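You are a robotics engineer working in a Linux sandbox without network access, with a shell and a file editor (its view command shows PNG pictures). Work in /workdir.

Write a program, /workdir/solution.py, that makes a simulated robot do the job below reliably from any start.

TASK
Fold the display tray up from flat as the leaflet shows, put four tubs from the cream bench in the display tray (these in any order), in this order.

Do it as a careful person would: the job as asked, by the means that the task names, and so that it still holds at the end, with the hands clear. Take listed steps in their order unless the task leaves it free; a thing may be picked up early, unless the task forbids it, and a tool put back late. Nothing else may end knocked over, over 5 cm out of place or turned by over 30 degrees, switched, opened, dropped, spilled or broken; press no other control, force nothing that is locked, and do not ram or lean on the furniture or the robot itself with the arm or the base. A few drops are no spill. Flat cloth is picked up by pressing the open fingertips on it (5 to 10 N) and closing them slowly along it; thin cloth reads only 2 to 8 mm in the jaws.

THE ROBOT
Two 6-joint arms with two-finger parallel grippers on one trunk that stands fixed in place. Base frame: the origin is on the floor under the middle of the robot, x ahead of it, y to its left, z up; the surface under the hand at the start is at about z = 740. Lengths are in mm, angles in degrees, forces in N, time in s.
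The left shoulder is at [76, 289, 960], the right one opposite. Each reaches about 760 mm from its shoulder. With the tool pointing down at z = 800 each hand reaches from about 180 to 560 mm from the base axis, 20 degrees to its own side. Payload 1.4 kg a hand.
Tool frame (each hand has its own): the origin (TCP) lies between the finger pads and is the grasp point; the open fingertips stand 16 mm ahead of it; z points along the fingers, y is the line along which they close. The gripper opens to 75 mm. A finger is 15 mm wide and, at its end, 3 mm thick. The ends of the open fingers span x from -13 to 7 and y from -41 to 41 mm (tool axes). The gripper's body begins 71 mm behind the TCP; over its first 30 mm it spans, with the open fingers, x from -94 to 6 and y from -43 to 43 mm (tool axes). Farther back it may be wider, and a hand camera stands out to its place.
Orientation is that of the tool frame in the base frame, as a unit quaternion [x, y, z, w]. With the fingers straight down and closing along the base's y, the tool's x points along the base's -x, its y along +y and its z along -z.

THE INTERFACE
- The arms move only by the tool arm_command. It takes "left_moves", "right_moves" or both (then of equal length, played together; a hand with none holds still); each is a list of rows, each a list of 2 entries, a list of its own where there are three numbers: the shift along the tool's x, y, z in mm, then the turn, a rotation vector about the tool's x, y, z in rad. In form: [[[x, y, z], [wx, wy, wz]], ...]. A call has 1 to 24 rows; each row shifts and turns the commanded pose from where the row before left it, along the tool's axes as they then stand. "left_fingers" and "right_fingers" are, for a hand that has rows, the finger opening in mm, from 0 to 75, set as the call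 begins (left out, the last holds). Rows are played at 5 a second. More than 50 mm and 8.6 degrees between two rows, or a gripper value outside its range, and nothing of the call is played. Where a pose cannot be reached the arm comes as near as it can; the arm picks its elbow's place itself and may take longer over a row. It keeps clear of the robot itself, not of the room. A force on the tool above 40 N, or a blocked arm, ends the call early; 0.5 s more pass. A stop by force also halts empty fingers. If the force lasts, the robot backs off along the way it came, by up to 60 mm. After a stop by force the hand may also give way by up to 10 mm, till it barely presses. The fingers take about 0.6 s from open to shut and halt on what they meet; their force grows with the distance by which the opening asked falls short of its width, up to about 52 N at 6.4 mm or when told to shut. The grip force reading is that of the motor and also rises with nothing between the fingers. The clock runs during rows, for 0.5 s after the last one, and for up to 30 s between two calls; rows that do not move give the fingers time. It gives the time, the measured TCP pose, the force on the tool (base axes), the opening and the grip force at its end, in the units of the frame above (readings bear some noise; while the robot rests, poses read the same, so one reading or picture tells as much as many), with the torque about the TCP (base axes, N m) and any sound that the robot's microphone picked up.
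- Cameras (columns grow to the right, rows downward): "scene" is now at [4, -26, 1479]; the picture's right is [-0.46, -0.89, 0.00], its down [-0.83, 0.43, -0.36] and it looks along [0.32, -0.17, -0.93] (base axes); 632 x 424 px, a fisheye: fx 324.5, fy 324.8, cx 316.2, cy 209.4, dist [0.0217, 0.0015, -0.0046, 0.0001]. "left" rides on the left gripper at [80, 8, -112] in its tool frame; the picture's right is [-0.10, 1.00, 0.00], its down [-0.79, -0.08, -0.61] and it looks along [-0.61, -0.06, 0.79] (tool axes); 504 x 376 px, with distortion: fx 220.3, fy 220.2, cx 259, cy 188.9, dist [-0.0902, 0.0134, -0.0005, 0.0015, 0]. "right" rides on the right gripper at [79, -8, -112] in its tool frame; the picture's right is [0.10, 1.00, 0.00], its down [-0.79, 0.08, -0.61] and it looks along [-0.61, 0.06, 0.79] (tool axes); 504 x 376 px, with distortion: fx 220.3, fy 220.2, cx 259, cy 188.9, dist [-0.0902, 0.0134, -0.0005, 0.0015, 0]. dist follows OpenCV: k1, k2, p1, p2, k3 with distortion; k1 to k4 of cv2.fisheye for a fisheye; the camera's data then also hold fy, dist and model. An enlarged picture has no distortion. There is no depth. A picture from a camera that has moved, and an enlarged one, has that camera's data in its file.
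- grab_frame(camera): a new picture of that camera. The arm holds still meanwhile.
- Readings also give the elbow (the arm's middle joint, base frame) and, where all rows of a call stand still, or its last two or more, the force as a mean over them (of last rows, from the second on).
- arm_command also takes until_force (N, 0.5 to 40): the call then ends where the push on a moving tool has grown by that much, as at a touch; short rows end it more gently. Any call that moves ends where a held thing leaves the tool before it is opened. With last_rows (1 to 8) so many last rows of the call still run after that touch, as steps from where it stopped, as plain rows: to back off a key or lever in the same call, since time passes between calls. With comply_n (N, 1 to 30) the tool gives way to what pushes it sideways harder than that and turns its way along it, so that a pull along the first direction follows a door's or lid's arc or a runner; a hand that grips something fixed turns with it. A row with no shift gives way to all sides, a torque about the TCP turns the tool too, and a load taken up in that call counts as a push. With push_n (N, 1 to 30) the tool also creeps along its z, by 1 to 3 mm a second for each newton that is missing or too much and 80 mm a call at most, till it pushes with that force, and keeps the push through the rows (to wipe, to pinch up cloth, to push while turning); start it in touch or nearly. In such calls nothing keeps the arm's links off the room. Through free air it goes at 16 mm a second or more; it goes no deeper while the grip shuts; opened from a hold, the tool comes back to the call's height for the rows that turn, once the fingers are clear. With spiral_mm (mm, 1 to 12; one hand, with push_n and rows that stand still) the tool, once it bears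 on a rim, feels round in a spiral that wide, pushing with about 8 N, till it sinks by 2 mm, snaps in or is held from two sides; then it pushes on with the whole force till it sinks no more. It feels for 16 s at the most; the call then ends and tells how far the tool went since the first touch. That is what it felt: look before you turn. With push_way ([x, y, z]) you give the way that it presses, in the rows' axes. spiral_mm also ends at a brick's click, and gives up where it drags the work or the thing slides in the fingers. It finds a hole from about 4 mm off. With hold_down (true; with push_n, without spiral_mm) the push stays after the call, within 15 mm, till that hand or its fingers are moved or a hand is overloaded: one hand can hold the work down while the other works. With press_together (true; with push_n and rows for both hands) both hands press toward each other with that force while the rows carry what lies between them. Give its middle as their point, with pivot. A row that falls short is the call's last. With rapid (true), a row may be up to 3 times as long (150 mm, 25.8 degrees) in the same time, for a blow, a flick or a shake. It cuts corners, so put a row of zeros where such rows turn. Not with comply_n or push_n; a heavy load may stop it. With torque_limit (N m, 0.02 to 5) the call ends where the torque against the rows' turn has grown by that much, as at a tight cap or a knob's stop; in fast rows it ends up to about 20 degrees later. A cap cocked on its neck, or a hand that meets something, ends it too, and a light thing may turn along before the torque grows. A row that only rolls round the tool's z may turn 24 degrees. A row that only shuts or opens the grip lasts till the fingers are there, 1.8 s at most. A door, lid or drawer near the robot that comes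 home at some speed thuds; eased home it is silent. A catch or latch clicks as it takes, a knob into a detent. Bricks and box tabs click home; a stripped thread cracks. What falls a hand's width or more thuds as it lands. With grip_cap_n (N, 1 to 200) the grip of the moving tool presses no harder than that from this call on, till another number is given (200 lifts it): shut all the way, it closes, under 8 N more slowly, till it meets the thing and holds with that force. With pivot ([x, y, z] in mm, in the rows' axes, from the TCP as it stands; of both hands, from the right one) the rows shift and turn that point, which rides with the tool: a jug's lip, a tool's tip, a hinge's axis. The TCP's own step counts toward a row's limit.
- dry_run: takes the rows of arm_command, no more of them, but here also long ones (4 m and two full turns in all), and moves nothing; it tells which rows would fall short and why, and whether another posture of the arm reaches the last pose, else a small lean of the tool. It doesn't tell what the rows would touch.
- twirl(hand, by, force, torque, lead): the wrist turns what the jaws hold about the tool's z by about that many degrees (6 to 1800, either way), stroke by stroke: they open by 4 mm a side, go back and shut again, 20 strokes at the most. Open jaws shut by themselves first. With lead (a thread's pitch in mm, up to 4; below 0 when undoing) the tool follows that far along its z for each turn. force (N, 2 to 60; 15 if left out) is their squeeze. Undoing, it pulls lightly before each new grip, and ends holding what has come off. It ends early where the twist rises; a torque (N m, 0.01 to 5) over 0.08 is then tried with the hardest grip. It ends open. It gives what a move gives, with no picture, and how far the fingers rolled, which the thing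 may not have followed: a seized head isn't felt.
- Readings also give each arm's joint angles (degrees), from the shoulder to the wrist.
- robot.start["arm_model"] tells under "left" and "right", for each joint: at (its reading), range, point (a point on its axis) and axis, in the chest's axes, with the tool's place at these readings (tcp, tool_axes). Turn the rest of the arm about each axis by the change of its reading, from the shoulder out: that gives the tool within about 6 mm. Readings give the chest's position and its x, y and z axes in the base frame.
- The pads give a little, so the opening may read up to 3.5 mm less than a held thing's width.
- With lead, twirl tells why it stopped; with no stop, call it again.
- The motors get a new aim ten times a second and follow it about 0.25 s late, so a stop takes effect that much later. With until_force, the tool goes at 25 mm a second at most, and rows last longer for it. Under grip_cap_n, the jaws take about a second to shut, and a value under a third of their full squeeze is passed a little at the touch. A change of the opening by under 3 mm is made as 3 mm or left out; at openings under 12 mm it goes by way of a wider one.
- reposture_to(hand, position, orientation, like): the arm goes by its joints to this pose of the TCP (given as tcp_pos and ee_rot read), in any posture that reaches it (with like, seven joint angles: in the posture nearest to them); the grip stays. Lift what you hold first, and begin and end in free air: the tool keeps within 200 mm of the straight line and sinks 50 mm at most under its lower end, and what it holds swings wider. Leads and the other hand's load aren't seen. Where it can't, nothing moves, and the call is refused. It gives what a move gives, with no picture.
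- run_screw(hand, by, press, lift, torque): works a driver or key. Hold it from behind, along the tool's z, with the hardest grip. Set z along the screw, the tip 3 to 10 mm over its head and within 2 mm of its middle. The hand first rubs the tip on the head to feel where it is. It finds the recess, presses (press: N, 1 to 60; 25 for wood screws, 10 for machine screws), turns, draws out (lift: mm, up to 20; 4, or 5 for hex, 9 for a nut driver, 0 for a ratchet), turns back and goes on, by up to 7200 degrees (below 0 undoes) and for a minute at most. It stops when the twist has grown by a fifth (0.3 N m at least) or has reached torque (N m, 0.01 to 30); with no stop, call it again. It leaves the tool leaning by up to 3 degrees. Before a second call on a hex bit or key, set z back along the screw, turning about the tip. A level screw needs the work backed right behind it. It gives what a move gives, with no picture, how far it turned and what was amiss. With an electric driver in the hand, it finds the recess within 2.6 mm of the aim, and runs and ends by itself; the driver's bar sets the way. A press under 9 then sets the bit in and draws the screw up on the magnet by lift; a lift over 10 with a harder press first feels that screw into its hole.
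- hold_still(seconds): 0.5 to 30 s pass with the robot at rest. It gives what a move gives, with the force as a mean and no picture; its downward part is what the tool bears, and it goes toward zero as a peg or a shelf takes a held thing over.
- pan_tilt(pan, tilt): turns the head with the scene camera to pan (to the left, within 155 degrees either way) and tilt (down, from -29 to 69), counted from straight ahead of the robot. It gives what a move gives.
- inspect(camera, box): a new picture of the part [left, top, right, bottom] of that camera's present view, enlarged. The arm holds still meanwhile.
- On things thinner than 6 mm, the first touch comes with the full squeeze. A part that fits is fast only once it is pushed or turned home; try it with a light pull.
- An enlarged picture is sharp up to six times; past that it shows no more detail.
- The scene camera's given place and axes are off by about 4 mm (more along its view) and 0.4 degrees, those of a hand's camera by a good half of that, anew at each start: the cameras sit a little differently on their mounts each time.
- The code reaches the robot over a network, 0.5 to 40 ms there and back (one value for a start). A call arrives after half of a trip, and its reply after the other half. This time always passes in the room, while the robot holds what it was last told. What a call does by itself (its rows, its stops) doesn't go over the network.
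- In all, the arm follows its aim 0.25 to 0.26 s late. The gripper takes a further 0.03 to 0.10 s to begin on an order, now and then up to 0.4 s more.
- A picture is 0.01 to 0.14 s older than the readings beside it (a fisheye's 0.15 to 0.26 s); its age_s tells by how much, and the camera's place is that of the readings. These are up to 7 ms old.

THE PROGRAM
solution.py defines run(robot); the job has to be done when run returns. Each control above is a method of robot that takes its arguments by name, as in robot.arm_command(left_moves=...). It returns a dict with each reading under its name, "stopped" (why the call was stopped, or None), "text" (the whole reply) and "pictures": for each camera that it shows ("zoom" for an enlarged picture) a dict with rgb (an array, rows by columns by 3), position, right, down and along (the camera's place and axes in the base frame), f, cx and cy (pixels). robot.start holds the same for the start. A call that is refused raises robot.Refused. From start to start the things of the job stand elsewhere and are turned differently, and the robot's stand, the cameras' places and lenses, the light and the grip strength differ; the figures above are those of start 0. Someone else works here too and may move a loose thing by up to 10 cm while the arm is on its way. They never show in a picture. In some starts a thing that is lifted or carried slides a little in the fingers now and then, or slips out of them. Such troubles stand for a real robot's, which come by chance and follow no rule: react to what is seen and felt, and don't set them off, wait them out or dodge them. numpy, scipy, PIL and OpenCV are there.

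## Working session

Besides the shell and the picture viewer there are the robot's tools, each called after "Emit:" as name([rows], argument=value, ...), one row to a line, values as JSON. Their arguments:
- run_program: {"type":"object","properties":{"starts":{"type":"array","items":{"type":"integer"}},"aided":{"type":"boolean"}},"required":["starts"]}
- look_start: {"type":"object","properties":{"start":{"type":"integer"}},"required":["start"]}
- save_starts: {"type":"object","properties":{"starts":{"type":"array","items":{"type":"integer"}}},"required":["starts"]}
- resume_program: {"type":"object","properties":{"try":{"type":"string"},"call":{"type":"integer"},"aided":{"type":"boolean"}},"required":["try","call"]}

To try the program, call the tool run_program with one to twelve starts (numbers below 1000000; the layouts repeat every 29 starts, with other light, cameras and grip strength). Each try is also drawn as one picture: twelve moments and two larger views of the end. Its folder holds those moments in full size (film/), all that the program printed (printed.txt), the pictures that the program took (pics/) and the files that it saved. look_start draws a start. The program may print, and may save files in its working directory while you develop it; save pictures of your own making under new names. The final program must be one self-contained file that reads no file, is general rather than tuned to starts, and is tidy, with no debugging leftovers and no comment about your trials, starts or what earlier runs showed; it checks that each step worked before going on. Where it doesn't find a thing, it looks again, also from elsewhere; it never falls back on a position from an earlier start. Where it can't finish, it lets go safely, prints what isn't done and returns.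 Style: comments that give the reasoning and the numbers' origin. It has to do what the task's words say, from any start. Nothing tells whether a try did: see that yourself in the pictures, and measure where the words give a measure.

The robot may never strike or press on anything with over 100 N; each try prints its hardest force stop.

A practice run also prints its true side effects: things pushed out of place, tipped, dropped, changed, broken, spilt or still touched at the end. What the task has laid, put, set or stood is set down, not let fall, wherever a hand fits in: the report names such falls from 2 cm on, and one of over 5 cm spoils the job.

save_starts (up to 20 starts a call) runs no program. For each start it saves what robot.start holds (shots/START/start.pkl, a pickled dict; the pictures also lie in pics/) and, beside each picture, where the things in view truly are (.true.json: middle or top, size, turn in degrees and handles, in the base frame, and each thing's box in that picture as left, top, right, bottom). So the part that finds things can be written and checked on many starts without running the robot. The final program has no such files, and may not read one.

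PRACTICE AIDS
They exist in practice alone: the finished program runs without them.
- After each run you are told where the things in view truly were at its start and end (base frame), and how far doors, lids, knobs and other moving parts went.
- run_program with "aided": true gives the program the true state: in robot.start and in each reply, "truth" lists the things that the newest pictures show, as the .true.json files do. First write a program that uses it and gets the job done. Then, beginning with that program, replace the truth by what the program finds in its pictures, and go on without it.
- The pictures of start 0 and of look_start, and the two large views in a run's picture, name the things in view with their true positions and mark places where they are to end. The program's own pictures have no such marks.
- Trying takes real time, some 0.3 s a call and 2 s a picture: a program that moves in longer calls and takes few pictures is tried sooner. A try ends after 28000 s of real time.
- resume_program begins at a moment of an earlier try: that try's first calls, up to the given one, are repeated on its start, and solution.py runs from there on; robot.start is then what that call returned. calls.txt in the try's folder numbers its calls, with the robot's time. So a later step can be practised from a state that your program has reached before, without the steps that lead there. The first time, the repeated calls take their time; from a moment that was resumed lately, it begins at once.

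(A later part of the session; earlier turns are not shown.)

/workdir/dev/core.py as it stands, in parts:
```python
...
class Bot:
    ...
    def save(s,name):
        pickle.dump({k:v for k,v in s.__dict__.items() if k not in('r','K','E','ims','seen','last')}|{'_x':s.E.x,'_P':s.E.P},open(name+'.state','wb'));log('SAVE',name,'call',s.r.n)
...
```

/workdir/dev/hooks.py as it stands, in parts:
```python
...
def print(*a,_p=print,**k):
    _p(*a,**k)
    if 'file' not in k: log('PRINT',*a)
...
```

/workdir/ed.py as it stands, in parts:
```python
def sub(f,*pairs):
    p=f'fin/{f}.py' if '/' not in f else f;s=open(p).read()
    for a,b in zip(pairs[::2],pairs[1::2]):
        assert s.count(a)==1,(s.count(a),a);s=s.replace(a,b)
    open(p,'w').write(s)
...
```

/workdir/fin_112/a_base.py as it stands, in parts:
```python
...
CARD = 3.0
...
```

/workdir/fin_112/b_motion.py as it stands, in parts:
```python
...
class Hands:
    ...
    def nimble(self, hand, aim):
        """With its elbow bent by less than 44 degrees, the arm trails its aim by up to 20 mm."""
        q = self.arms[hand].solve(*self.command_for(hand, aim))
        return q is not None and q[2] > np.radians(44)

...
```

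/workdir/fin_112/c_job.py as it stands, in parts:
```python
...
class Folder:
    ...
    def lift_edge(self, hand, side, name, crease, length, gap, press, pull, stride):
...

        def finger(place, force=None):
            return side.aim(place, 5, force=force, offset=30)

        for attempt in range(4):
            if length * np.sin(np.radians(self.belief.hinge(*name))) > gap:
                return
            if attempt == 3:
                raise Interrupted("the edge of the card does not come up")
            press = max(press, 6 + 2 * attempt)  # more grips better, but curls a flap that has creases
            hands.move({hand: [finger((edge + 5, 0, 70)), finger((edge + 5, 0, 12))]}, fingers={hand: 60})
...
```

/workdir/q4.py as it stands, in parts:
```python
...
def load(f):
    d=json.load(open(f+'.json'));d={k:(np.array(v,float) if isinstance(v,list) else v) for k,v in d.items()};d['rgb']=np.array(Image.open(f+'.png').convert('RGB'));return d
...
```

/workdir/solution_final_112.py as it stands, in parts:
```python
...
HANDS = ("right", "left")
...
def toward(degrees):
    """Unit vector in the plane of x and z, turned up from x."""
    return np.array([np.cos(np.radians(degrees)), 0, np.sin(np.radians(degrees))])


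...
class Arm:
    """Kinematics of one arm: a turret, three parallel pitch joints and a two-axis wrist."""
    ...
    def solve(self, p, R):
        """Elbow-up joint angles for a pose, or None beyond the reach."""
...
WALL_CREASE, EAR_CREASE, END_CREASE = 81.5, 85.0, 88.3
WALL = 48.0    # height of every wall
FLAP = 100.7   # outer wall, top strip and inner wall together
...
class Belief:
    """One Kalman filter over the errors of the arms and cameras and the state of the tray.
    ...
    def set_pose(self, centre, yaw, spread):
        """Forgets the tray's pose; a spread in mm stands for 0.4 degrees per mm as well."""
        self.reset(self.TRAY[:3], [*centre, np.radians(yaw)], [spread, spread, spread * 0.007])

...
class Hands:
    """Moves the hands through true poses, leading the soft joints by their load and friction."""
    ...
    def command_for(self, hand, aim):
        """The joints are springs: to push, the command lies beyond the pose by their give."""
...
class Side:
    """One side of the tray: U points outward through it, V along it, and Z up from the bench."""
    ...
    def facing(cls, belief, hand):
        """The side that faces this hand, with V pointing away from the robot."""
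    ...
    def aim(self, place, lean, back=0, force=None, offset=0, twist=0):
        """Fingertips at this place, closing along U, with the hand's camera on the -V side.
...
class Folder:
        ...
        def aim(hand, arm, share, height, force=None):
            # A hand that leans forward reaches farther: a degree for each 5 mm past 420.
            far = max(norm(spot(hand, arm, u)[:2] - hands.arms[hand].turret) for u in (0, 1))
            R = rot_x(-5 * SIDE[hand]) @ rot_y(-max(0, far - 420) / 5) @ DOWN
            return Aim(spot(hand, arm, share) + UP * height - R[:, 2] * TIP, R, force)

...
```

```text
truly, at the end (base frame, mm): display tray middle [493.0, -21.0, 742.0], turned 93.0 degrees; tub middle [525.0, -57.0, 783.0], turned -94.0 degrees; display tray inside top [489.0, -22.0, 743.0], turned 93.0 degrees; tub middle [447.0, -57.0, 783.0], turned -143.0 degrees; tub middle [525.0, 24.0, 783.0], turned -169.0 degrees; tub middle [455.0, 13.0, 783.0], turned -129.0 degrees; display tray left back ear middle [452.0, -109.0, 765.0], turned to 89.7 degrees (shut 90.0, open 0.0); display tray left wall top middle [497.0, -107.0, 789.0], turned to 94.7 degrees (shut 90.0, open 0.0)
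truly, parts that move: display tray left back ear turns from 90 (shut) to 0 (open) degrees: 0 at the start, -51.4 to 156.9 on the way, 89.7 at the end; display tray left inner wall turns from 90 (shut) to 0 (open) degrees: 0 at the start, 0 to 110.1 on the way, 84.4 at the end; display tray left wall top turns from 90 (shut) to 0 (open) degrees: 0 at the start, 0 to 99.5 on the way, 94.7 at the end; display tray left outer wall turns from 90 (shut) to 0 (open) degrees: 0 at the start, 0 to 92.3 on the way, 89.4 at the end; display tray back wall turns from 90 (shut) to 0 (open) degrees: 0 at the start, -0.1 to 154.1 on the way, 89.4 at the end; display tray left front ear turns from 90 (shut) to 0 (open) degrees: 0 at the start, -76.9 to 161.1 on the way, 89.6 at the end; display tray front wall turns from 90 (shut) to 0 (open) degrees: 0 at the start, -0.1 to 160.6 on the way, 89.4 at the end; display tray right back ear turns from 90 (shut) to 0 (open) degrees: 0 at the start, -51.4 to 167.2 on the way, 89.7 at the end
fold_side was interrupted: the edge of the card does not come up
fold_side was interrupted: the edge of the card does not come up
fold_side was interrupted: the edge of the card does not come up
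fold_side was interrupted: the edge of the card does not come up
Done: the tray is folded and locked, and the four tubs stand in it.

start 80024: the program ran to its end; ended at 565 s after 356 calls; force stops 0; side effects: none; picture: runs/113_start80024/film.png
truly, at the start (base frame, mm): display tray middle [453.0, 43.0, 741.0], turned 87.0 degrees; tub middle [577.0, 321.0, 780.0], turned -74.0 degrees; display tray inside top [449.0, 43.0, 743.0], turned 87.0 degrees; tub middle [313.0, -179.0, 780.0], turned -107.0 degrees; tub middle [364.0, -347.0, 780.0], turned -69.0 degrees; tub middle [377.0, 340.0, 780.0], turned -93.0 degrees; display tray left back ear middle [342.0, -73.0, 741.0], turned to 0.0 degrees (shut 90.0, open 0.0); display tray right back ear middle [355.0, 170.0, 741.0], turned to 0.0 degrees (shut 90.0, open 0.0); display tray left inner wall middle [444.0, -123.0, 741.0], turned to 0.0 degrees (shut 90.0, open 0.0); display tray left wall top middle [445.0, -96.0, 741.0], turned to 0.0 degrees (shut 90.0, open 0.0); display tray back wall middle [347.0, 49.0, 741.0], turned to 0.0 degrees (shut 90.0, open 0.0); display tray left outer wall middle [447.0, -69.0, 741.0], turned to 0.0 degrees (shut 90.0, open 0.0); display tray right outer wall middle [458.0, 156.0, 741.0], turned to 0.0 degrees (shut 90.0, open 0.0); display tray right wall top middle [460.0, 183.0, 741.0], turned to 0.0 degrees (shut 90.0, open 0.0); display tray right inner wall middle [461.0, 210.0, 741.0], turned to 0.0 degrees (shut 90.0, open 0.0); display tray left front ear middle [550.0, -84.0, 741.0], turned to 0.0 degrees (shut 90.0, open 0.0)
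truly, at the end (base frame, mm): display tray middle [448.0, -11.0, 741.0], turned 91.0 degrees; tub middle [481.0, -51.0, 783.0], turned -101.0 degrees; display tray inside top [444.0, -11.0, 743.0], turned 91.0 degrees; tub middle [481.0, 30.0, 783.0], turned -148.0 degrees; tub middle [411.0, -50.0, 783.0], turned -56.0 degrees; tub middle [411.0, 27.0, 783.0], turned -109.0 degrees; display tray left back ear middle [405.0, -97.0, 765.0], turned to 89.7 degrees (shut 90.0, open 0.0); display tray right back ear middle [401.0, 73.0, 765.0], turned to 89.7 degrees (shut 90.0, open 0.0); display tray left wall top middle [450.0, -96.0, 789.0], turned to 91.7 degrees (shut 90.0, open 0.0); display tray right wall top middle [446.0, 74.0, 789.0], turned to 94.7 degrees (shut 90.0, open 0.0); display tray left outer wall middle [450.0, -100.0, 766.0], turned to 89.4 degrees (shut 90.0, open 0.0)
truly, parts that move: display tray left back ear turns from 90 (shut) to 0 (open) degrees: 0 at the start, -77.1 to 162.1 on the way, 89.7 at the end; display tray right back ear turns from 90 (shut) to 0 (open) degrees: 0 at the start, -77 to 164.5 on the way, 89.7 at the end; display tray left inner wall turns from 90 (shut) to 0 (open) degrees: 0 at the start, 0 to 111.1 on the way, 87.5 at the end; display tray left wall top turns from 90 (shut) to 0 (open) degrees: 0 at the start, -0.2 to 99.6 on the way, 91.7 at the end; display tray back wall turns from 90 (shut) to 0 (open) degrees: 0 at the start, -0.1 to 160.7 on the way, 89.3 at the end; display tray left outer wall turns from 90 (shut) to 0 (open) degrees: 0 at the start, -0.1 to 92.4 on the way, 89.4 at the end; display tray right outer wall turns from 90 (shut) to 0 (open) degrees: 0 at the start, -0.1 to 90.5 on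 the way, 89.4 at the end; display tray right wall top turns from 90 (shut) to 0 (open) degrees: 0 at the start, -0.3 to 100 on the way, 94.7 at the end
Done: the tray is folded and locked, and the four tubs stand in it.
```

View /workdir/runs/113_start80023/film.png

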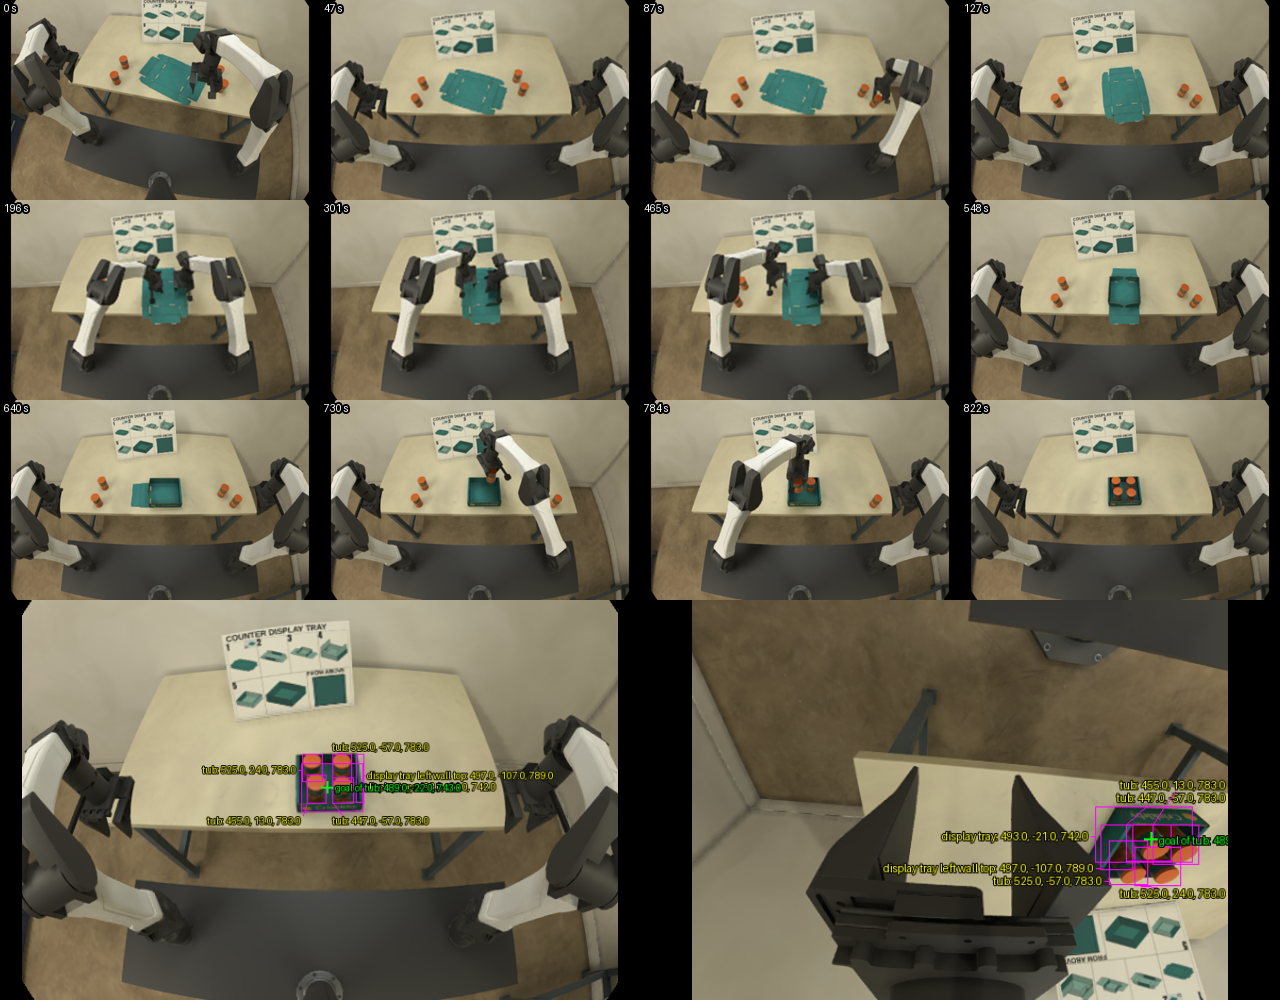

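```bash
cd /workdir; ls runs/113_start80023 | head -20; ls runs/113_start80023/pics | wc -l; sed -n '95,135p' runs/113_start80023/calls.txt | cut -c1-160
```

```text
calls.txt
film
film.png
pics
printed.txt
solution.py
228
95 141.9 s grab_frame
96 141.9 s inspect
97 145.9 s arm_command
98 147.0 s arm_command
99 148.4 s arm_command
100 149.7 s arm_command
101 151.3 s arm_command
102 152.4 s arm_command
103 156.0 s arm_command
104 156.0 s grab_frame
105 156.0 s inspect
106 160.5 s arm_command
107 161.3 s arm_command
108 161.3 s grab_frame
109 162.5 s arm_command
110 165.0 s arm_command
111 168.2 s arm_command
112 168.9 s arm_command
113 168.9 s grab_frame
114 170.5 s arm_command
115 171.8 s arm_command
116 174.4 s arm_command
117 176.8 s arm_command
118 178.4 s arm_command
119 179.3 s arm_command
120 180.0 s arm_command
121 180.1 s grab_frame
122 181.5 s arm_command
123 182.8 s arm_command
124 185.3 s arm_command
125 187.7 s arm_command
126 189.3 s arm_command
127 190.2 s arm_command
128 190.9 s arm_command
129 190.9 s grab_frame
130 192.3 s arm_command
131 193.7 s arm_command
132 196.2 s arm_command
133 198.7 s arm_command
134 200.2 s arm_command
135 201.2 s arm_command
```

```bash
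cd /workdir; ls runs/113_start80023/pics | grep png | tr '\n' ' ' | cut -c1-2500; echo; grep -n "grab_frame\|inspect" runs/113_start80023/calls.txt | sed -n '30,75p' | cut -d: -f2 | tr '\n' ';'; echo; for d in runs/09[45]* runs/103* runs/109*; do [ -f $d/log.txt ] && grep -m1 "STEP.*site \[4[67]" $d/log.txt >/dev/null && echo $d $(grep -m1 -o "site \[4[67].*" $d/log.txt) $(grep -c "lift_edge" $d/log.txt); done
```

```text
000_left.png 000_right.png 000_scene.png 007_scene.png 008_zoom.png 011_right.png 012_zoom.png 016_right.png 017_zoom.png 020_right.png 024_right.png 029_left.png 030_zoom.png 033_left.png 037_left.png 041_left.png 045_scene.png 046_zoom.png 049_right.png 060_scene.png 061_zoom.png 064_right.png 075_scene.png 076_zoom.png 090_scene.png 091_zoom.png 104_scene.png 105_zoom.png 114_scene.png 115_zoom.png 124_scene.png 125_zoom.png 128_left.png 134_right.png 143_right.png 152_right.png 161_right.png 169_zoom.png 178_zoom.png 187_zoom.png 192_scene.png 193_zoom.png 196_right.png 201_left.png 210_left.png 219_left.png 228_left.png 232_scene.png 233_zoom.png 236_right.png 241_left.png 250_left.png 258_left.png 267_left.png 271_scene.png 272_zoom.png 275_right.png 280_left.png 289_left.png 297_left.png 306_left.png 310_scene.png 311_zoom.png 314_right.png 319_left.png 328_left.png 336_left.png 345_left.png 349_scene.png 350_zoom.png 353_right.png 358_left.png 366_left.png 373_zoom.png 382_zoom.png 390_zoom.png 394_scene.png 395_zoom.png 398_right.png 405_scene.png 406_zoom.png 409_left.png 414_right.png 422_right.png 451_scene.png 452_zoom.png 455_right.png 460_left.png 461_zoom.png 469_left.png 477_left.png 504_scene.png 505_zoom.png 506_zoom.png 509_right.png 513_scene.png 518_scene.png 519_zoom.png 520_zoom.png 523_left.png 528_scene.png 533_scene.png 534_zoom.png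 535_zoom.png 538_left.png 542_scene.png 549_scene.png 550_zoom.png 551_zoom.png 554_right.png 558_scene.png 563_scene.png 564_zoom.png 565_zoom.png 

108 161.3 s grab_frame;113 168.9 s grab_frame;121 180.1 s grab_frame;129 190.9 s grab_frame;137 201.9 s grab_frame;144 216.3 s inspect;152 232.9 s inspect;160 250.0 s inspect;164 257.1 s grab_frame;165 257.1 s inspect;168 261.8 s grab_frame;173 269.6 s grab_frame;181 280.8 s grab_frame;189 292.0 s grab_frame;197 303.0 s grab_frame;201 311.2 s grab_frame;202 311.2 s inspect;205 315.9 s grab_frame;210 323.8 s grab_frame;218 334.7 s grab_frame;226 345.6 s grab_frame;234 356.9 s grab_frame;238 365.0 s grab_frame;239 365.1 s inspect;242 369.8 s grab_frame;247 377.7 s grab_frame;255 389.0 s grab_frame;263 399.9 s grab_frame;271 410.8 s grab_frame;275 418.6 s grab_frame;276 418.6 s inspect;279 423.4 s grab_frame;284 431.3 s grab_frame;292 442.3 s grab_frame;300 453.3 s grab_frame;308 464.9 s grab_frame;312 472.7 s grab_frame;313 472.8 s inspect;316 477.6 s grab_frame;321 485.5 s grab_frame;329 496.3 s grab_frame;335 509.3 s inspect;343 525.8 s inspect;351 541.7 s inspect;355 548.4 s grab_frame;356 548.5 s inspect;
runs/094_start40037 site [465. 20.] 32
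runs/095_start40032 site [470. 0.] 88
runs/103_start40061 site [470. 0.] 48
runs/109_start60013 site [470. 0.] 48
```

```bash
cd /workdir; grep -v "SNAP\|found\|stray" runs/095_start40032/log.txt | awk '/STEP.*fold_side/{c++} c>=1' | awk '/STEP.*swivel/{exit} 1' | grep -v "over_fold\|fold_ear\|stand_wall\|unpin" | cut -c1-170 | head -95; python3 - <<'E'
from PIL import Image
d='runs/113_start80023/pics/'
fs=['201_left','210_left','219_left','228_left','345_left','366_left']
m=Image.new('RGB',(504*3,376*2))
for i,f in enumerate(fs):m.paste(Image.open(d+f+'.png'),(504*(i%3),376*(i//3)))
m.save('m.png')
E
```

```text
STEP 95 t 143 real 236 fold_side right site [470.   0.]
  96   147 pin         l [11.  -1.5 96.1] L [25  7] e [ 0.9 -1.4  1.1] F [ 2 -7 -1] w 0.0 38.0
   see left True q 0.84 m 2 [487.3  -4.3] 0.6  | T 
  99   149 pin         l [11.8 -5.  12.5] L [25  7] e [ 1.7 -4.8  0.5] F [0 0 2] w 0.0 36.9
 100   151 pin         l [13.2 -8.3 -1.5] L [24  6] e [-23.8   6.7  26.6] F [ 2  1 27] w 0.0 37.8
 101   155 pin         r [149.9  -0.4 109.5] L [5 8] e [-0.  -0.5 -0.4] F [ 1 -2  1] w 60.3 0.0
   see right True q 0.71 m 3 [486.5  -3.2] 0.6  | T 
 104   157 lift_edge   r [106.2  -3.7  14. ] L [4 7] e [ 1.5 -3.5 -0.9] F [ 0 -1  2] w 60.3 0.0
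 105   158 lift_edge   r [104.6  -3.2   4.2] L [5 7] e [0.7 0.8 5.4] F [ 2 -4 12] w 60.2 0.1
 106   161 lift_edge   r [91.6 -4.1  5.6] L [6 7] e [32.9  1.1 -2.4] F [ 9  6 12] w 61.2 4.3
 106   161 lift_edge   l [ 8.4 -5.9  2.4] L [25  7] e [-10.8   8.8  23.7] F [ 9 -1 22] w 0.0 37.9
 107   164 lift_edge   r [32.2 -4.8 46. ] L [13  7] e [ 0.6 -0.1  0.5] F [ 2 -1  1] w 60.3 0.1
 108   165 lift_edge   r [91.4 -1.7 50.2] L [5 7] e [ 1.9 -1.5 -1.8] F [-4  6 -1] w 60.3 0.1
 108   165 lift_edge   l [12.2 -7.1 -0.2] L [25  7] e [-24.7   7.8  27.7] F [ 0  1 24] w 0.0 37.9
 109   166 lift_edge   r [133.6   0.3  76.7] L [14  8] e [ 3.9  0.4 -1.2] F [-1  6 -1] w 60.3 0.1
   see right True q 0.73 m 2 [486.2  -2.9] 0.7 [6 0 0 0 0 0 0 0 0 0 0 0] | T 
 112   168 lift_edge   r [105.5  -3.4  14.7] L [5 7] e [ 0.9 -3.3 -0.2] F [0 0 1] w 60.3 0.0
 113   170 lift_edge   r [104.3  -3.6   4.1] L [5 7] e [0.3 0.6 5.2] F [ 0 -1 14] w 60.2 0.0
 114   172 lift_edge   r [92.1 -4.6  5.6] L [6 7] e [33.5  0.6 -2.4] F [12 -2  9] w 61.2 5.3
 114   172 lift_edge   l [ 7.5 -5.7  2.5] L [26  7] e [-11.7   8.9  23.7] F [10  0 24] w 0.0 37.9
 115   175 lift_edge   r [66.5 -4.6 43.8] L [5 7] e [32.6  1.  -2.7] F [11 -5  8] w 61.0 3.6
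 116   176 lift_edge   r [91.5 -1.4 50.1] L [5 7] e [ 1.6 -1.3 -1.9] F [-3  7 -2] w 60.3 0.0
 116   176 lift_edge   l [11.4 -6.4  0.3] L [25  7] e [-25.5   8.5  28.2] F [ 2 -1 25] w 0.0 37.0
 117   177 lift_edge   r [132.8  -0.1  76.9] L [14  8] e [ 3. -0. -1.] F [-1  6  0] w 60.3 0.0
   see right True q 0.73 m 4 [486.1  -2.8] 0.7 [36  0  0  0  0  0  0  0  0  0  0  0] | T 
   angle ('wall', np.int64(-1)) 84 | T 
 127   194 fold_side   l [ 9.5 -3.8  3.7] L [26  7] e [-18.    5.8  21.4] F [ 2 -3 14] w 0.0 37.8
   angle ('ear', np.int64(-1), np.int64(1)) 90 | T 
   angle ('ear', np.int64(-1), np.int64(-1)) 82 | T 
   see scene True q 0.93 m 3 [486.6  -2.9] 1.0 [87 81 90  0  0  0  0  0  0  0  0  0] | T 
STEP 147 t 234 real 415 fold_side left site [470.   0.]
 148   238 pin         r [11.7 -1.2 95.8] L [25  8] e [ 1.7 -1.3  0.9] F [1 0 2] w 0.0 41.7
   see right True q 0.76 m 1 [485.5  -1.6] 0.8 [87 81 90  0  0  0  0  0  0  0  0  0] | T 
 151   240 pin         r [11.4 -4.9 12. ] L [24  7] e [ 1.4 -4.7 -0.2] F [0 0 2] w 0.0 41.7
 152   243 pin         r [13.  -9.4 -1.8] L [25  6] e [-24.8   9.7  27.7] F [ 2  3 28] w 0.0 41.6
 153   246 pin         l [150.2  -1.8 110.1] L [5 8] e [ 0.1 -1.8  0.1] F [ 2 -7 -1] w 60.1 0.1
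   see left True q 0.73 m 5 [488.6  -3.1] 0.8 [87 85 90  0  0  0  0  0  0  0  0  0] | T 
 156   248 lift_edge   l [106.6  -5.1  14.8] L [4 7] e [ 1.7 -4.9  0.2] F [0 0 1] w 60.1 0.1
 157   250 lift_edge   l [105.   -3.8   4.5] L [4 7] e [ 1.2 -1.1  5.4] F [ 2 -3 13] w 60.1 0.2
 158   252 lift_edge   l [92.8 -5.8  6. ] L [5 7] e [34.1 -2.9 -2. ] F [10  6 11] w 61.0 5.3
 158   252 lift_edge   r [  8.  -10.1   1.4] L [26  6] e [-11.8   9.1  24. ] F [ 9  0 27] w 0.0 41.4
 159   254 lift_edge   l [33.  -3.7 46.3] L [13  7] e [0.8 0.1 0.2] F [ 2 -4  0] w 60.1 0.0
 160   256 lift_edge   l [91.4 -2.3 51.3] L [5 8] e [ 0.6 -2.2 -0.9] F [-4  7 -2] w 60.1 0.1
 160   256 lift_edge   r [ 11.7 -12.2  -0.7] L [25  5] e [-25.8   7.1  28.5] F [ 3  0 27] w 0.0 41.7
 161   257 lift_edge   l [130.9  -1.6  77. ] L [14  8] e [ 1.1 -1.6 -1. ] F [-2  6 -1] w 60.1 0.0
   see left True q 0.73 m 6 [489.3  -3.9] 0.7 [87 84 91  7  0  0  0  0  0  0  0  0] | T 
 164   259 lift_edge   l [105.1  -4.5  14.8] L [5 7] e [ 0.3 -4.3  0.2] F [1 0 2] w 60.1 0.0
 165   261 lift_edge   l [103.   -4.2   4.7] L [4 7] e [-0.7 -1.5  5.7] F [ 2 -4 11] w 60.0 0.1
 166   263 lift_edge   l [92.7 -5.7  5.7] L [5 7] e [34.1 -2.7 -2.5] F [15 -6  8] w 61.2 5.8
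 166   263 lift_edge   r [  6.8 -10.4   2.1] L [26  6] e [-13.1   8.8  24.8] F [ 7  3 24] w 0.0 41.3
 167   266 lift_edge   l [63.1 -6.1 44. ] L [6 7] e [29.  -2.8 -2.5] F [ 8 -4  4] w 60.6 2.5
 168   267 lift_edge   l [90.9 -2.6 52. ] L [5 7] e [ 0.2 -2.5 -0.5] F [-1  3 -2] w 60.1 0.0
 168   267 lift_edge   r [ 10.9 -12.9  -0.9] L [26  5] e [-26.5   6.3  28.4] F [ 2  0 27] w 0.0 41.6
 169   268 lift_edge   l [131.8  -2.3  76.8] L [14  8] e [ 2.  -2.3 -1.2] F [ 0  5 -2] w 60.1 0.0
   see left True q 0.72 m 7 [489.2  -4.3] 0.7 [87 83 91 40  0  0  0  0  0  0  0  0] | T 
   angle ('wall', np.int64(1)) 83 | T 
 178   284 fold_side   r [ 8.8 -8.4  4.6] L [26  6] e [-19.    4.   23.3] F [ 3 -3 14] w 0.0 41.5
   angle ('ear', np.int64(1), np.int64(1)) 88 | T 
   angle ('ear', np.int64(1), np.int64(-1)) 78 | T 
   see scene True q 0.85 m 2 [486.9  -2.3] 0.9 [87 83 91 87 77 88  0  0  0  0  0  0] | T 
```

View /workdir/m.png

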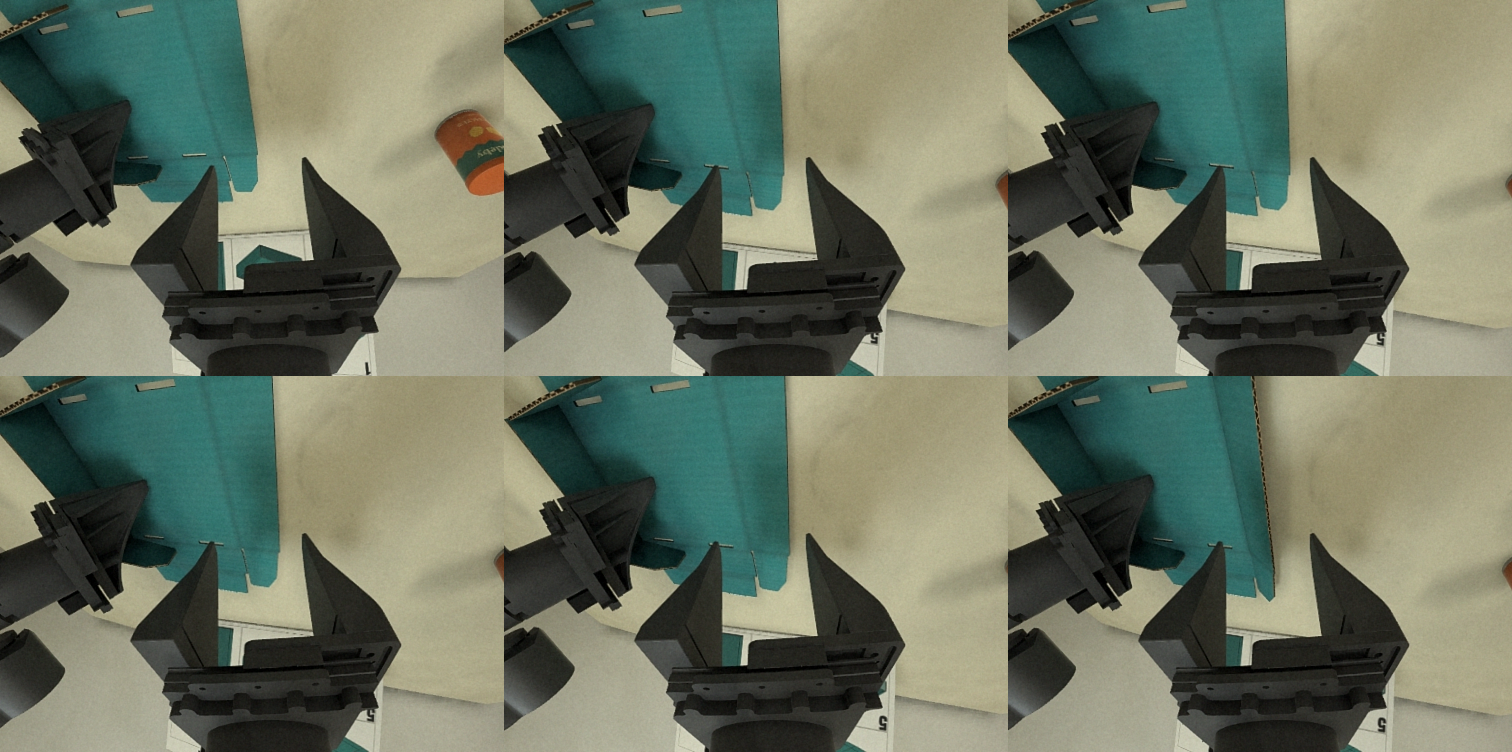

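```bash
cd /workdir; cat > st.py <<'E'
import glob,re,sys,numpy as np
rows=[]
for d in sorted(sum((glob.glob(f'runs/{p}*') for p in sys.argv[1:]),[])):
    try:L=open(d+'/log.txt').read().split('\n')
    except:continue
    step=None;buf=[];cx=None
    for l in L:
        if l.startswith('STEP'):step=l.split()[6];buf=[];k=0
        m=re.match(r'\s*\d+\s+\d+ lift_edge\s+(\w) \[(.*?)\] L \[(.*?)\] e \[(.*?)\] F \[(.*?)\]',l)
        if m:buf.append((m.group(1),*[np.array(m.group(i).split(),float) for i in(2,3,4,5)]))
        m=re.match(r'\s+see \w+ True q \S+ m \S+ \[(.*?)\] \S+ \[(.*?)\]',l)
        if m and len(buf)>=7:
            h=buf[0][0];b=[x for x in buf if x[0]==h];a=np.array(m.group(2).split(),float);c=np.array(m.group(1).split(),float)
            ok=b[3][3][0]>10 if step=='fold_side' else None
            ang=[x for x in (a[0],a[3]) if x<65] if step=='fold_side' else [x for x in (a[6],a[9]) if x<65]
            rows.append((step,d[5:],h,k,c[0],b[0][2][1],max(ang or [0]),b[1][1][2],b[1][4][2],b[2][1][0],b[2][1][2],b[2][4][0],b[3][3][0]));buf=[];k+=1
for step in('fold_side','fold_end'):
    R=[r for r in rows if r[0]==step];print(step,len(R))
    thr=17 if step=='fold_side' else 5.1
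    for lo,hi in((400,440),(440,455),(455,470),(470,520)):
        S=[r for r in R if lo<=r[4]<hi]
        if S:print(' x',lo,hi,'n',len(S),'first ok %.2f'%np.mean([r[6]>thr for r in S if r[3]==0]),'later ok',[int(r[6]>thr) for r in S if r[3]>0],'ang pct',np.percentile([r[6] for r in S if r[3]==0],[5,25,50,75]).round())
print('failed side strokes')
for r in rows:
    if r[0]=='fold_side' and (r[6]<=17 or r[4]>470):print(*r[1:])
R=np.array([r[4:] for r in rows if r[0]=='fold_side' and r[6]>17]);print('ok mean',R.mean(0).round(1),'sd',R.std(0).round(1))
E
python3 st.py 094 095 103 109 110
```

```text
fold_side 133
 x 400 440 n 26 first ok 0.81 later ok [1, 1, 0, 1, 1] ang pct [ 9. 21. 22. 24.]
 x 440 455 n 81 first ok 0.96 later ok [1, 1] ang pct [19. 21. 23. 24.]
 x 455 470 n 12 first ok 1.00 later ok [] ang pct [19. 22. 23. 23.]
 x 470 520 n 14 first ok 0.25 later ok [1, 1, 1, 1, 1, 1] ang pct [ 6.  7.  9. 16.]
fold_end 175
 x 400 440 n 62 first ok 0.79 later ok [1, 0, 0, 1, 0, 1, 1, 0, 1, 1, 1, 0, 1, 1] ang pct [ 1. 16. 18. 19.]
 x 440 455 n 100 first ok 0.63 later ok [0, 0, 1, 1, 0, 1, 0, 1, 1, 0, 1, 1, 1, 1, 1, 0, 1, 0, 0, 1, 0, 0, 1, 1, 1, 1, 1, 1, 0, 1, 1, 1] ang pct [ 1.  3. 17. 18.]
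 x 470 520 n 13 first ok 0.78 later ok [0, 0, 0, 1] ang pct [ 2.  7. 19. 19.]
failed side strokes
094_start40037 r 0 480.7 10.0 24.0 4.2 15.0 92.7 5.6 14.0 39.7
094_start40037 l 0 483.3 10.0 20.0 4.3 15.0 97.2 5.1 11.0 37.8
095_start40028 r 0 432.2 9.0 9.0 1.4 9.0 92.3 2.4 15.0 1.1
095_start40032 r 0 486.2 7.0 6.0 4.2 12.0 91.6 5.6 9.0 0.6
095_start40032 r 1 486.1 7.0 36.0 4.1 14.0 92.1 5.6 12.0 32.6
095_start40032 l 0 489.3 7.0 7.0 4.5 13.0 92.8 6.0 10.0 0.8
095_start40032 l 1 489.2 7.0 40.0 4.7 11.0 92.7 5.7 15.0 29.0
103_start40036 r 0 441.1 7.0 4.0 3.8 14.0 94.0 5.5 8.0 3.1
103_start40036 l 0 443.2 7.0 9.0 3.8 12.0 95.9 4.2 15.0 4.9
103_start40044 l 0 441.5 -1.0 17.0 4.2 11.0 93.2 5.3 10.0 43.2
103_start40061 r 0 485.0 7.0 9.0 4.3 15.0 91.8 5.7 12.0 4.3
103_start40061 r 1 484.8 7.0 30.0 4.4 13.0 91.7 5.8 10.0 35.2
103_start40061 l 0 487.7 7.0 9.0 4.4 15.0 93.5 5.3 14.0 3.6
103_start40061 l 1 487.8 7.0 40.0 4.3 16.0 93.3 5.6 11.0 20.9
109_start60009 r 0 433.8 10.0 11.0 2.3 13.0 92.3 3.7 13.0 1.9
109_start60013 r 0 486.1 8.0 14.0 3.8 12.0 91.0 5.1 12.0 4.6
109_start60013 r 1 485.9 8.0 41.0 4.2 10.0 90.4 5.2 13.0 20.8
109_start60013 l 0 488.4 8.0 7.0 4.8 13.0 93.8 6.3 10.0 1.8
109_start60013 l 1 488.3 8.0 36.0 4.8 12.0 94.0 6.2 13.0 30.3
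109_start60016 r 0 434.7 10.0 2.0 2.1 10.0 92.1 3.8 11.0 -0.1
109_start60016 r 1 434.2 10.0 5.0 1.0 8.0 92.7 1.9 11.0 1.4
109_start60016 l 0 436.1 9.0 10.0 4.3 16.0 94.1 5.1 12.0 2.5
ok mean [449.4   0.5  24.3   4.1  11.6  93.2   5.1  12.8  37.5] sd [12.   3.5  4.9  0.7  1.9  1.1  0.9  1.9  4.5]
```

```bash
cd /workdir; cat >> st.py <<'E'
print('ends: x lean ang z1 Fz U z2 Fu e')
R=np.array([r[4:] for r in rows if r[0]=='fold_end']);ok=R[:,2]>5.1
print(' ok ',R[ok].mean(0).round(1),R[ok].std(0).round(1));print(' bad',R[~ok].mean(0).round(1),R[~ok].std(0).round(1))
for lo,hi in((-9,2),(2,5),(5,20)):
    s=(R[:,1]>=lo)&(R[:,1]<hi);print(' lean',lo,hi,s.sum(),ok[s].mean().round(2))
for h in 'lr':
  for k in range(3):
    S=[r[6]>5.1 for r in rows if r[0]=='fold_end' and r[2]==h and r[3]==k];print(' ',h,k,len(S),np.round(np.mean(S),2),end=';')
R=np.array([r[4:] for r in rows if r[0]=='fold_side' and r[3]==0]);print()
for lo,hi in((-9,2),(2,5),(5,20)):
    s=(R[:,1]>=lo)&(R[:,1]<hi);print(' side lean',lo,hi,s.sum(),(R[s,2]>16.5).mean().round(2))
E
python3 st.py 094 095 103 109 110 2>/dev/null| tail -11; cat > t13.py <<'E'
import pickle,glob,numpy as np
exec(open('solution_final_112.py').read())
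st=pickle.load(open(sorted(glob.glob('shots/*/start.pkl'))[0],'rb'))
arms={h:Arm(st['arm_model'][h],np.array(st['chest position'],float)) for h in HANDS}
print(arms['left'].turret)
B=Belief(arms)
class Rb:start=st
H=Hands(Rb,arms,B)
for c,yaw in(((445,0),0),((487,0),0),((500,0),0),((500,-20),8),((435,80),0),((445,100),0),((470,60),0)):
  B.set_pose(c,yaw,1)
  for hand in HANDS:
    side=Side.facing(B,hand);o=[]
    for crease,length in((WALL_CREASE,WALL),(END_CREASE,FLAP)):
      for back in(0,-side.stretch):
        aims=[side.aim(np.array([crease-6,0,5])+length*toward(a),5,back,force=6*toward(a+90)-13*toward(a),offset=30) for a in (0,28,56)]+[side.aim((crease+length+5,0,70),5,back,offset=30)]
        qs=[arms[hand].solve(*H.command_for(hand,a)) for a in aims]
        o.append(min(-1 if q is None else round(np.degrees(q[2])) for q in qs))
    print(c,hand,'stretch %.0f'%side.stretch,'elbow (wall lean/upright, end lean/upright)',o)
E
python3 t13.py
```

```text
 ok  [4.427e+02 2.000e-01 1.850e+01 4.200e+00 1.160e+01 1.552e+02 4.700e+00
 1.020e+01 1.320e+01] [9.9 2.7 2.4 0.7 2.4 1.5 0.8 1.3 2.4]
 bad [4.451e+02 4.000e-01 2.100e+00 4.300e+00 1.220e+01 1.557e+02 4.900e+00
 1.010e+01 1.500e+00] [10.5  3.   1.1  0.6  2.   1.4  0.6  1.3  1.4]
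 lean -9 2 148 0.68
 lean 2 5 13 0.62
 lean 5 20 14 0.71
  l 0 65 0.49;  l 1 32 0.66;  l 2 11 0.55;  r 0 60 0.93;  r 1 4 0.25;  r 2 3 1.0;
 side lean -9 2 102 1.0
 side lean 2 5 0 nan
 side lean 5 20 18 0.33
[ 60.1 300. ]
(445, 0) right stretch 0 elbow (wall lean/upright, end lean/upright) [66, 66, 68, 68]
(445, 0) left stretch 0 elbow (wall lean/upright, end lean/upright) [66, 66, 68, 68]
(487, 0) right stretch 7 elbow (wall lean/upright, end lean/upright) [62, 42, 64, 45]
(487, 0) left stretch 7 elbow (wall lean/upright, end lean/upright) [62, 42, 64, 46]
(500, 0) right stretch 11 elbow (wall lean/upright, end lean/upright) [63, 28, 65, 34]
(500, 0) left stretch 11 elbow (wall lean/upright, end lean/upright) [63, 28, 65, 34]
(500, -20) right stretch 15 elbow (wall lean/upright, end lean/upright) [70, -1, 69, -1]
(500, -20) left stretch 15 elbow (wall lean/upright, end lean/upright) [71, 37, 76, 45]
(435, 80) right stretch 11 elbow (wall lean/upright, end lean/upright) [71, 48, 75, 54]
(435, 80) left stretch 11 elbow (wall lean/upright, end lean/upright) [99, 83, 99, 82]
(445, 100) right stretch 18 elbow (wall lean/upright, end lean/upright) [73, 26, 78, 40]
(445, 100) left stretch 18 elbow (wall lean/upright, end lean/upright) [108, 81, 107, 80]
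(470, 60) right stretch 15 elbow (wall lean/upright, end lean/upright) [70, 28, 74, 38]
(470, 60) left stretch 15 elbow (wall lean/upright, end lean/upright) [92, 66, 92, 66]
```

```bash
cd /workdir; python3 - <<'E'
from ed import *
sub('c_job','''        def finger(place, force=None):
            return side.aim(place, 5, force=force, offset=30)

''','''        def finger(place, force=None):
            return side.aim(np.add(place, (0, along, 0)), 5, -side.stretch, force, offset=30)

        # A fingertip that leans back for reach tends to lose the edge. So this hand stays upright,
        # and moves toward the robot along the edge till the end of its stroke is in easy reach.
        for along in range(0, -41, -5):
            if hands.nimble(hand, finger([crease, 0, CARD] + length * toward(56), -press * toward(56))):
                break
''')
E
python3 mk.py; sed -n '/def lift_edge/,/press = max/p' fin/c_job.py; python3 -c "print([(s,s%29) for s in (80023,80019,40037,90028,90024,90004)])"
```

```text
    def lift_edge(self, hand, side, name, crease, length, gap, press, pull, stride):
        """Nothing gets under flat card: a fingertip presses on its edge and lifts it by friction.

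        The panel springs back to a third or so of that, which leaves a gap for the next stroke."""
        hands, edge = self.hands, crease + length

        def finger(place, force=None):
            return side.aim(np.add(place, (0, along, 0)), 5, -side.stretch, force, offset=30)

        # A fingertip that leans back for reach tends to lose the edge. So this hand stays upright,
        # and moves toward the robot along the edge till the end of its stroke is in easy reach.
        for along in range(0, -41, -5):
            if hands.nimble(hand, finger([crease, 0, CARD] + length * toward(56), -press * toward(56))):
                break
        for attempt in range(4):
            if length * np.sin(np.radians(self.belief.hinge(*name))) > gap:
                return
            if attempt == 3:
                raise Interrupted("the edge of the card does not come up")
            press = max(press, 6 + 2 * attempt)  # more grips better, but curls a flap that has creases
[(80023, 12), (80019, 8), (40037, 17), (90028, 12), (90024, 8), (90004, 17)]
```

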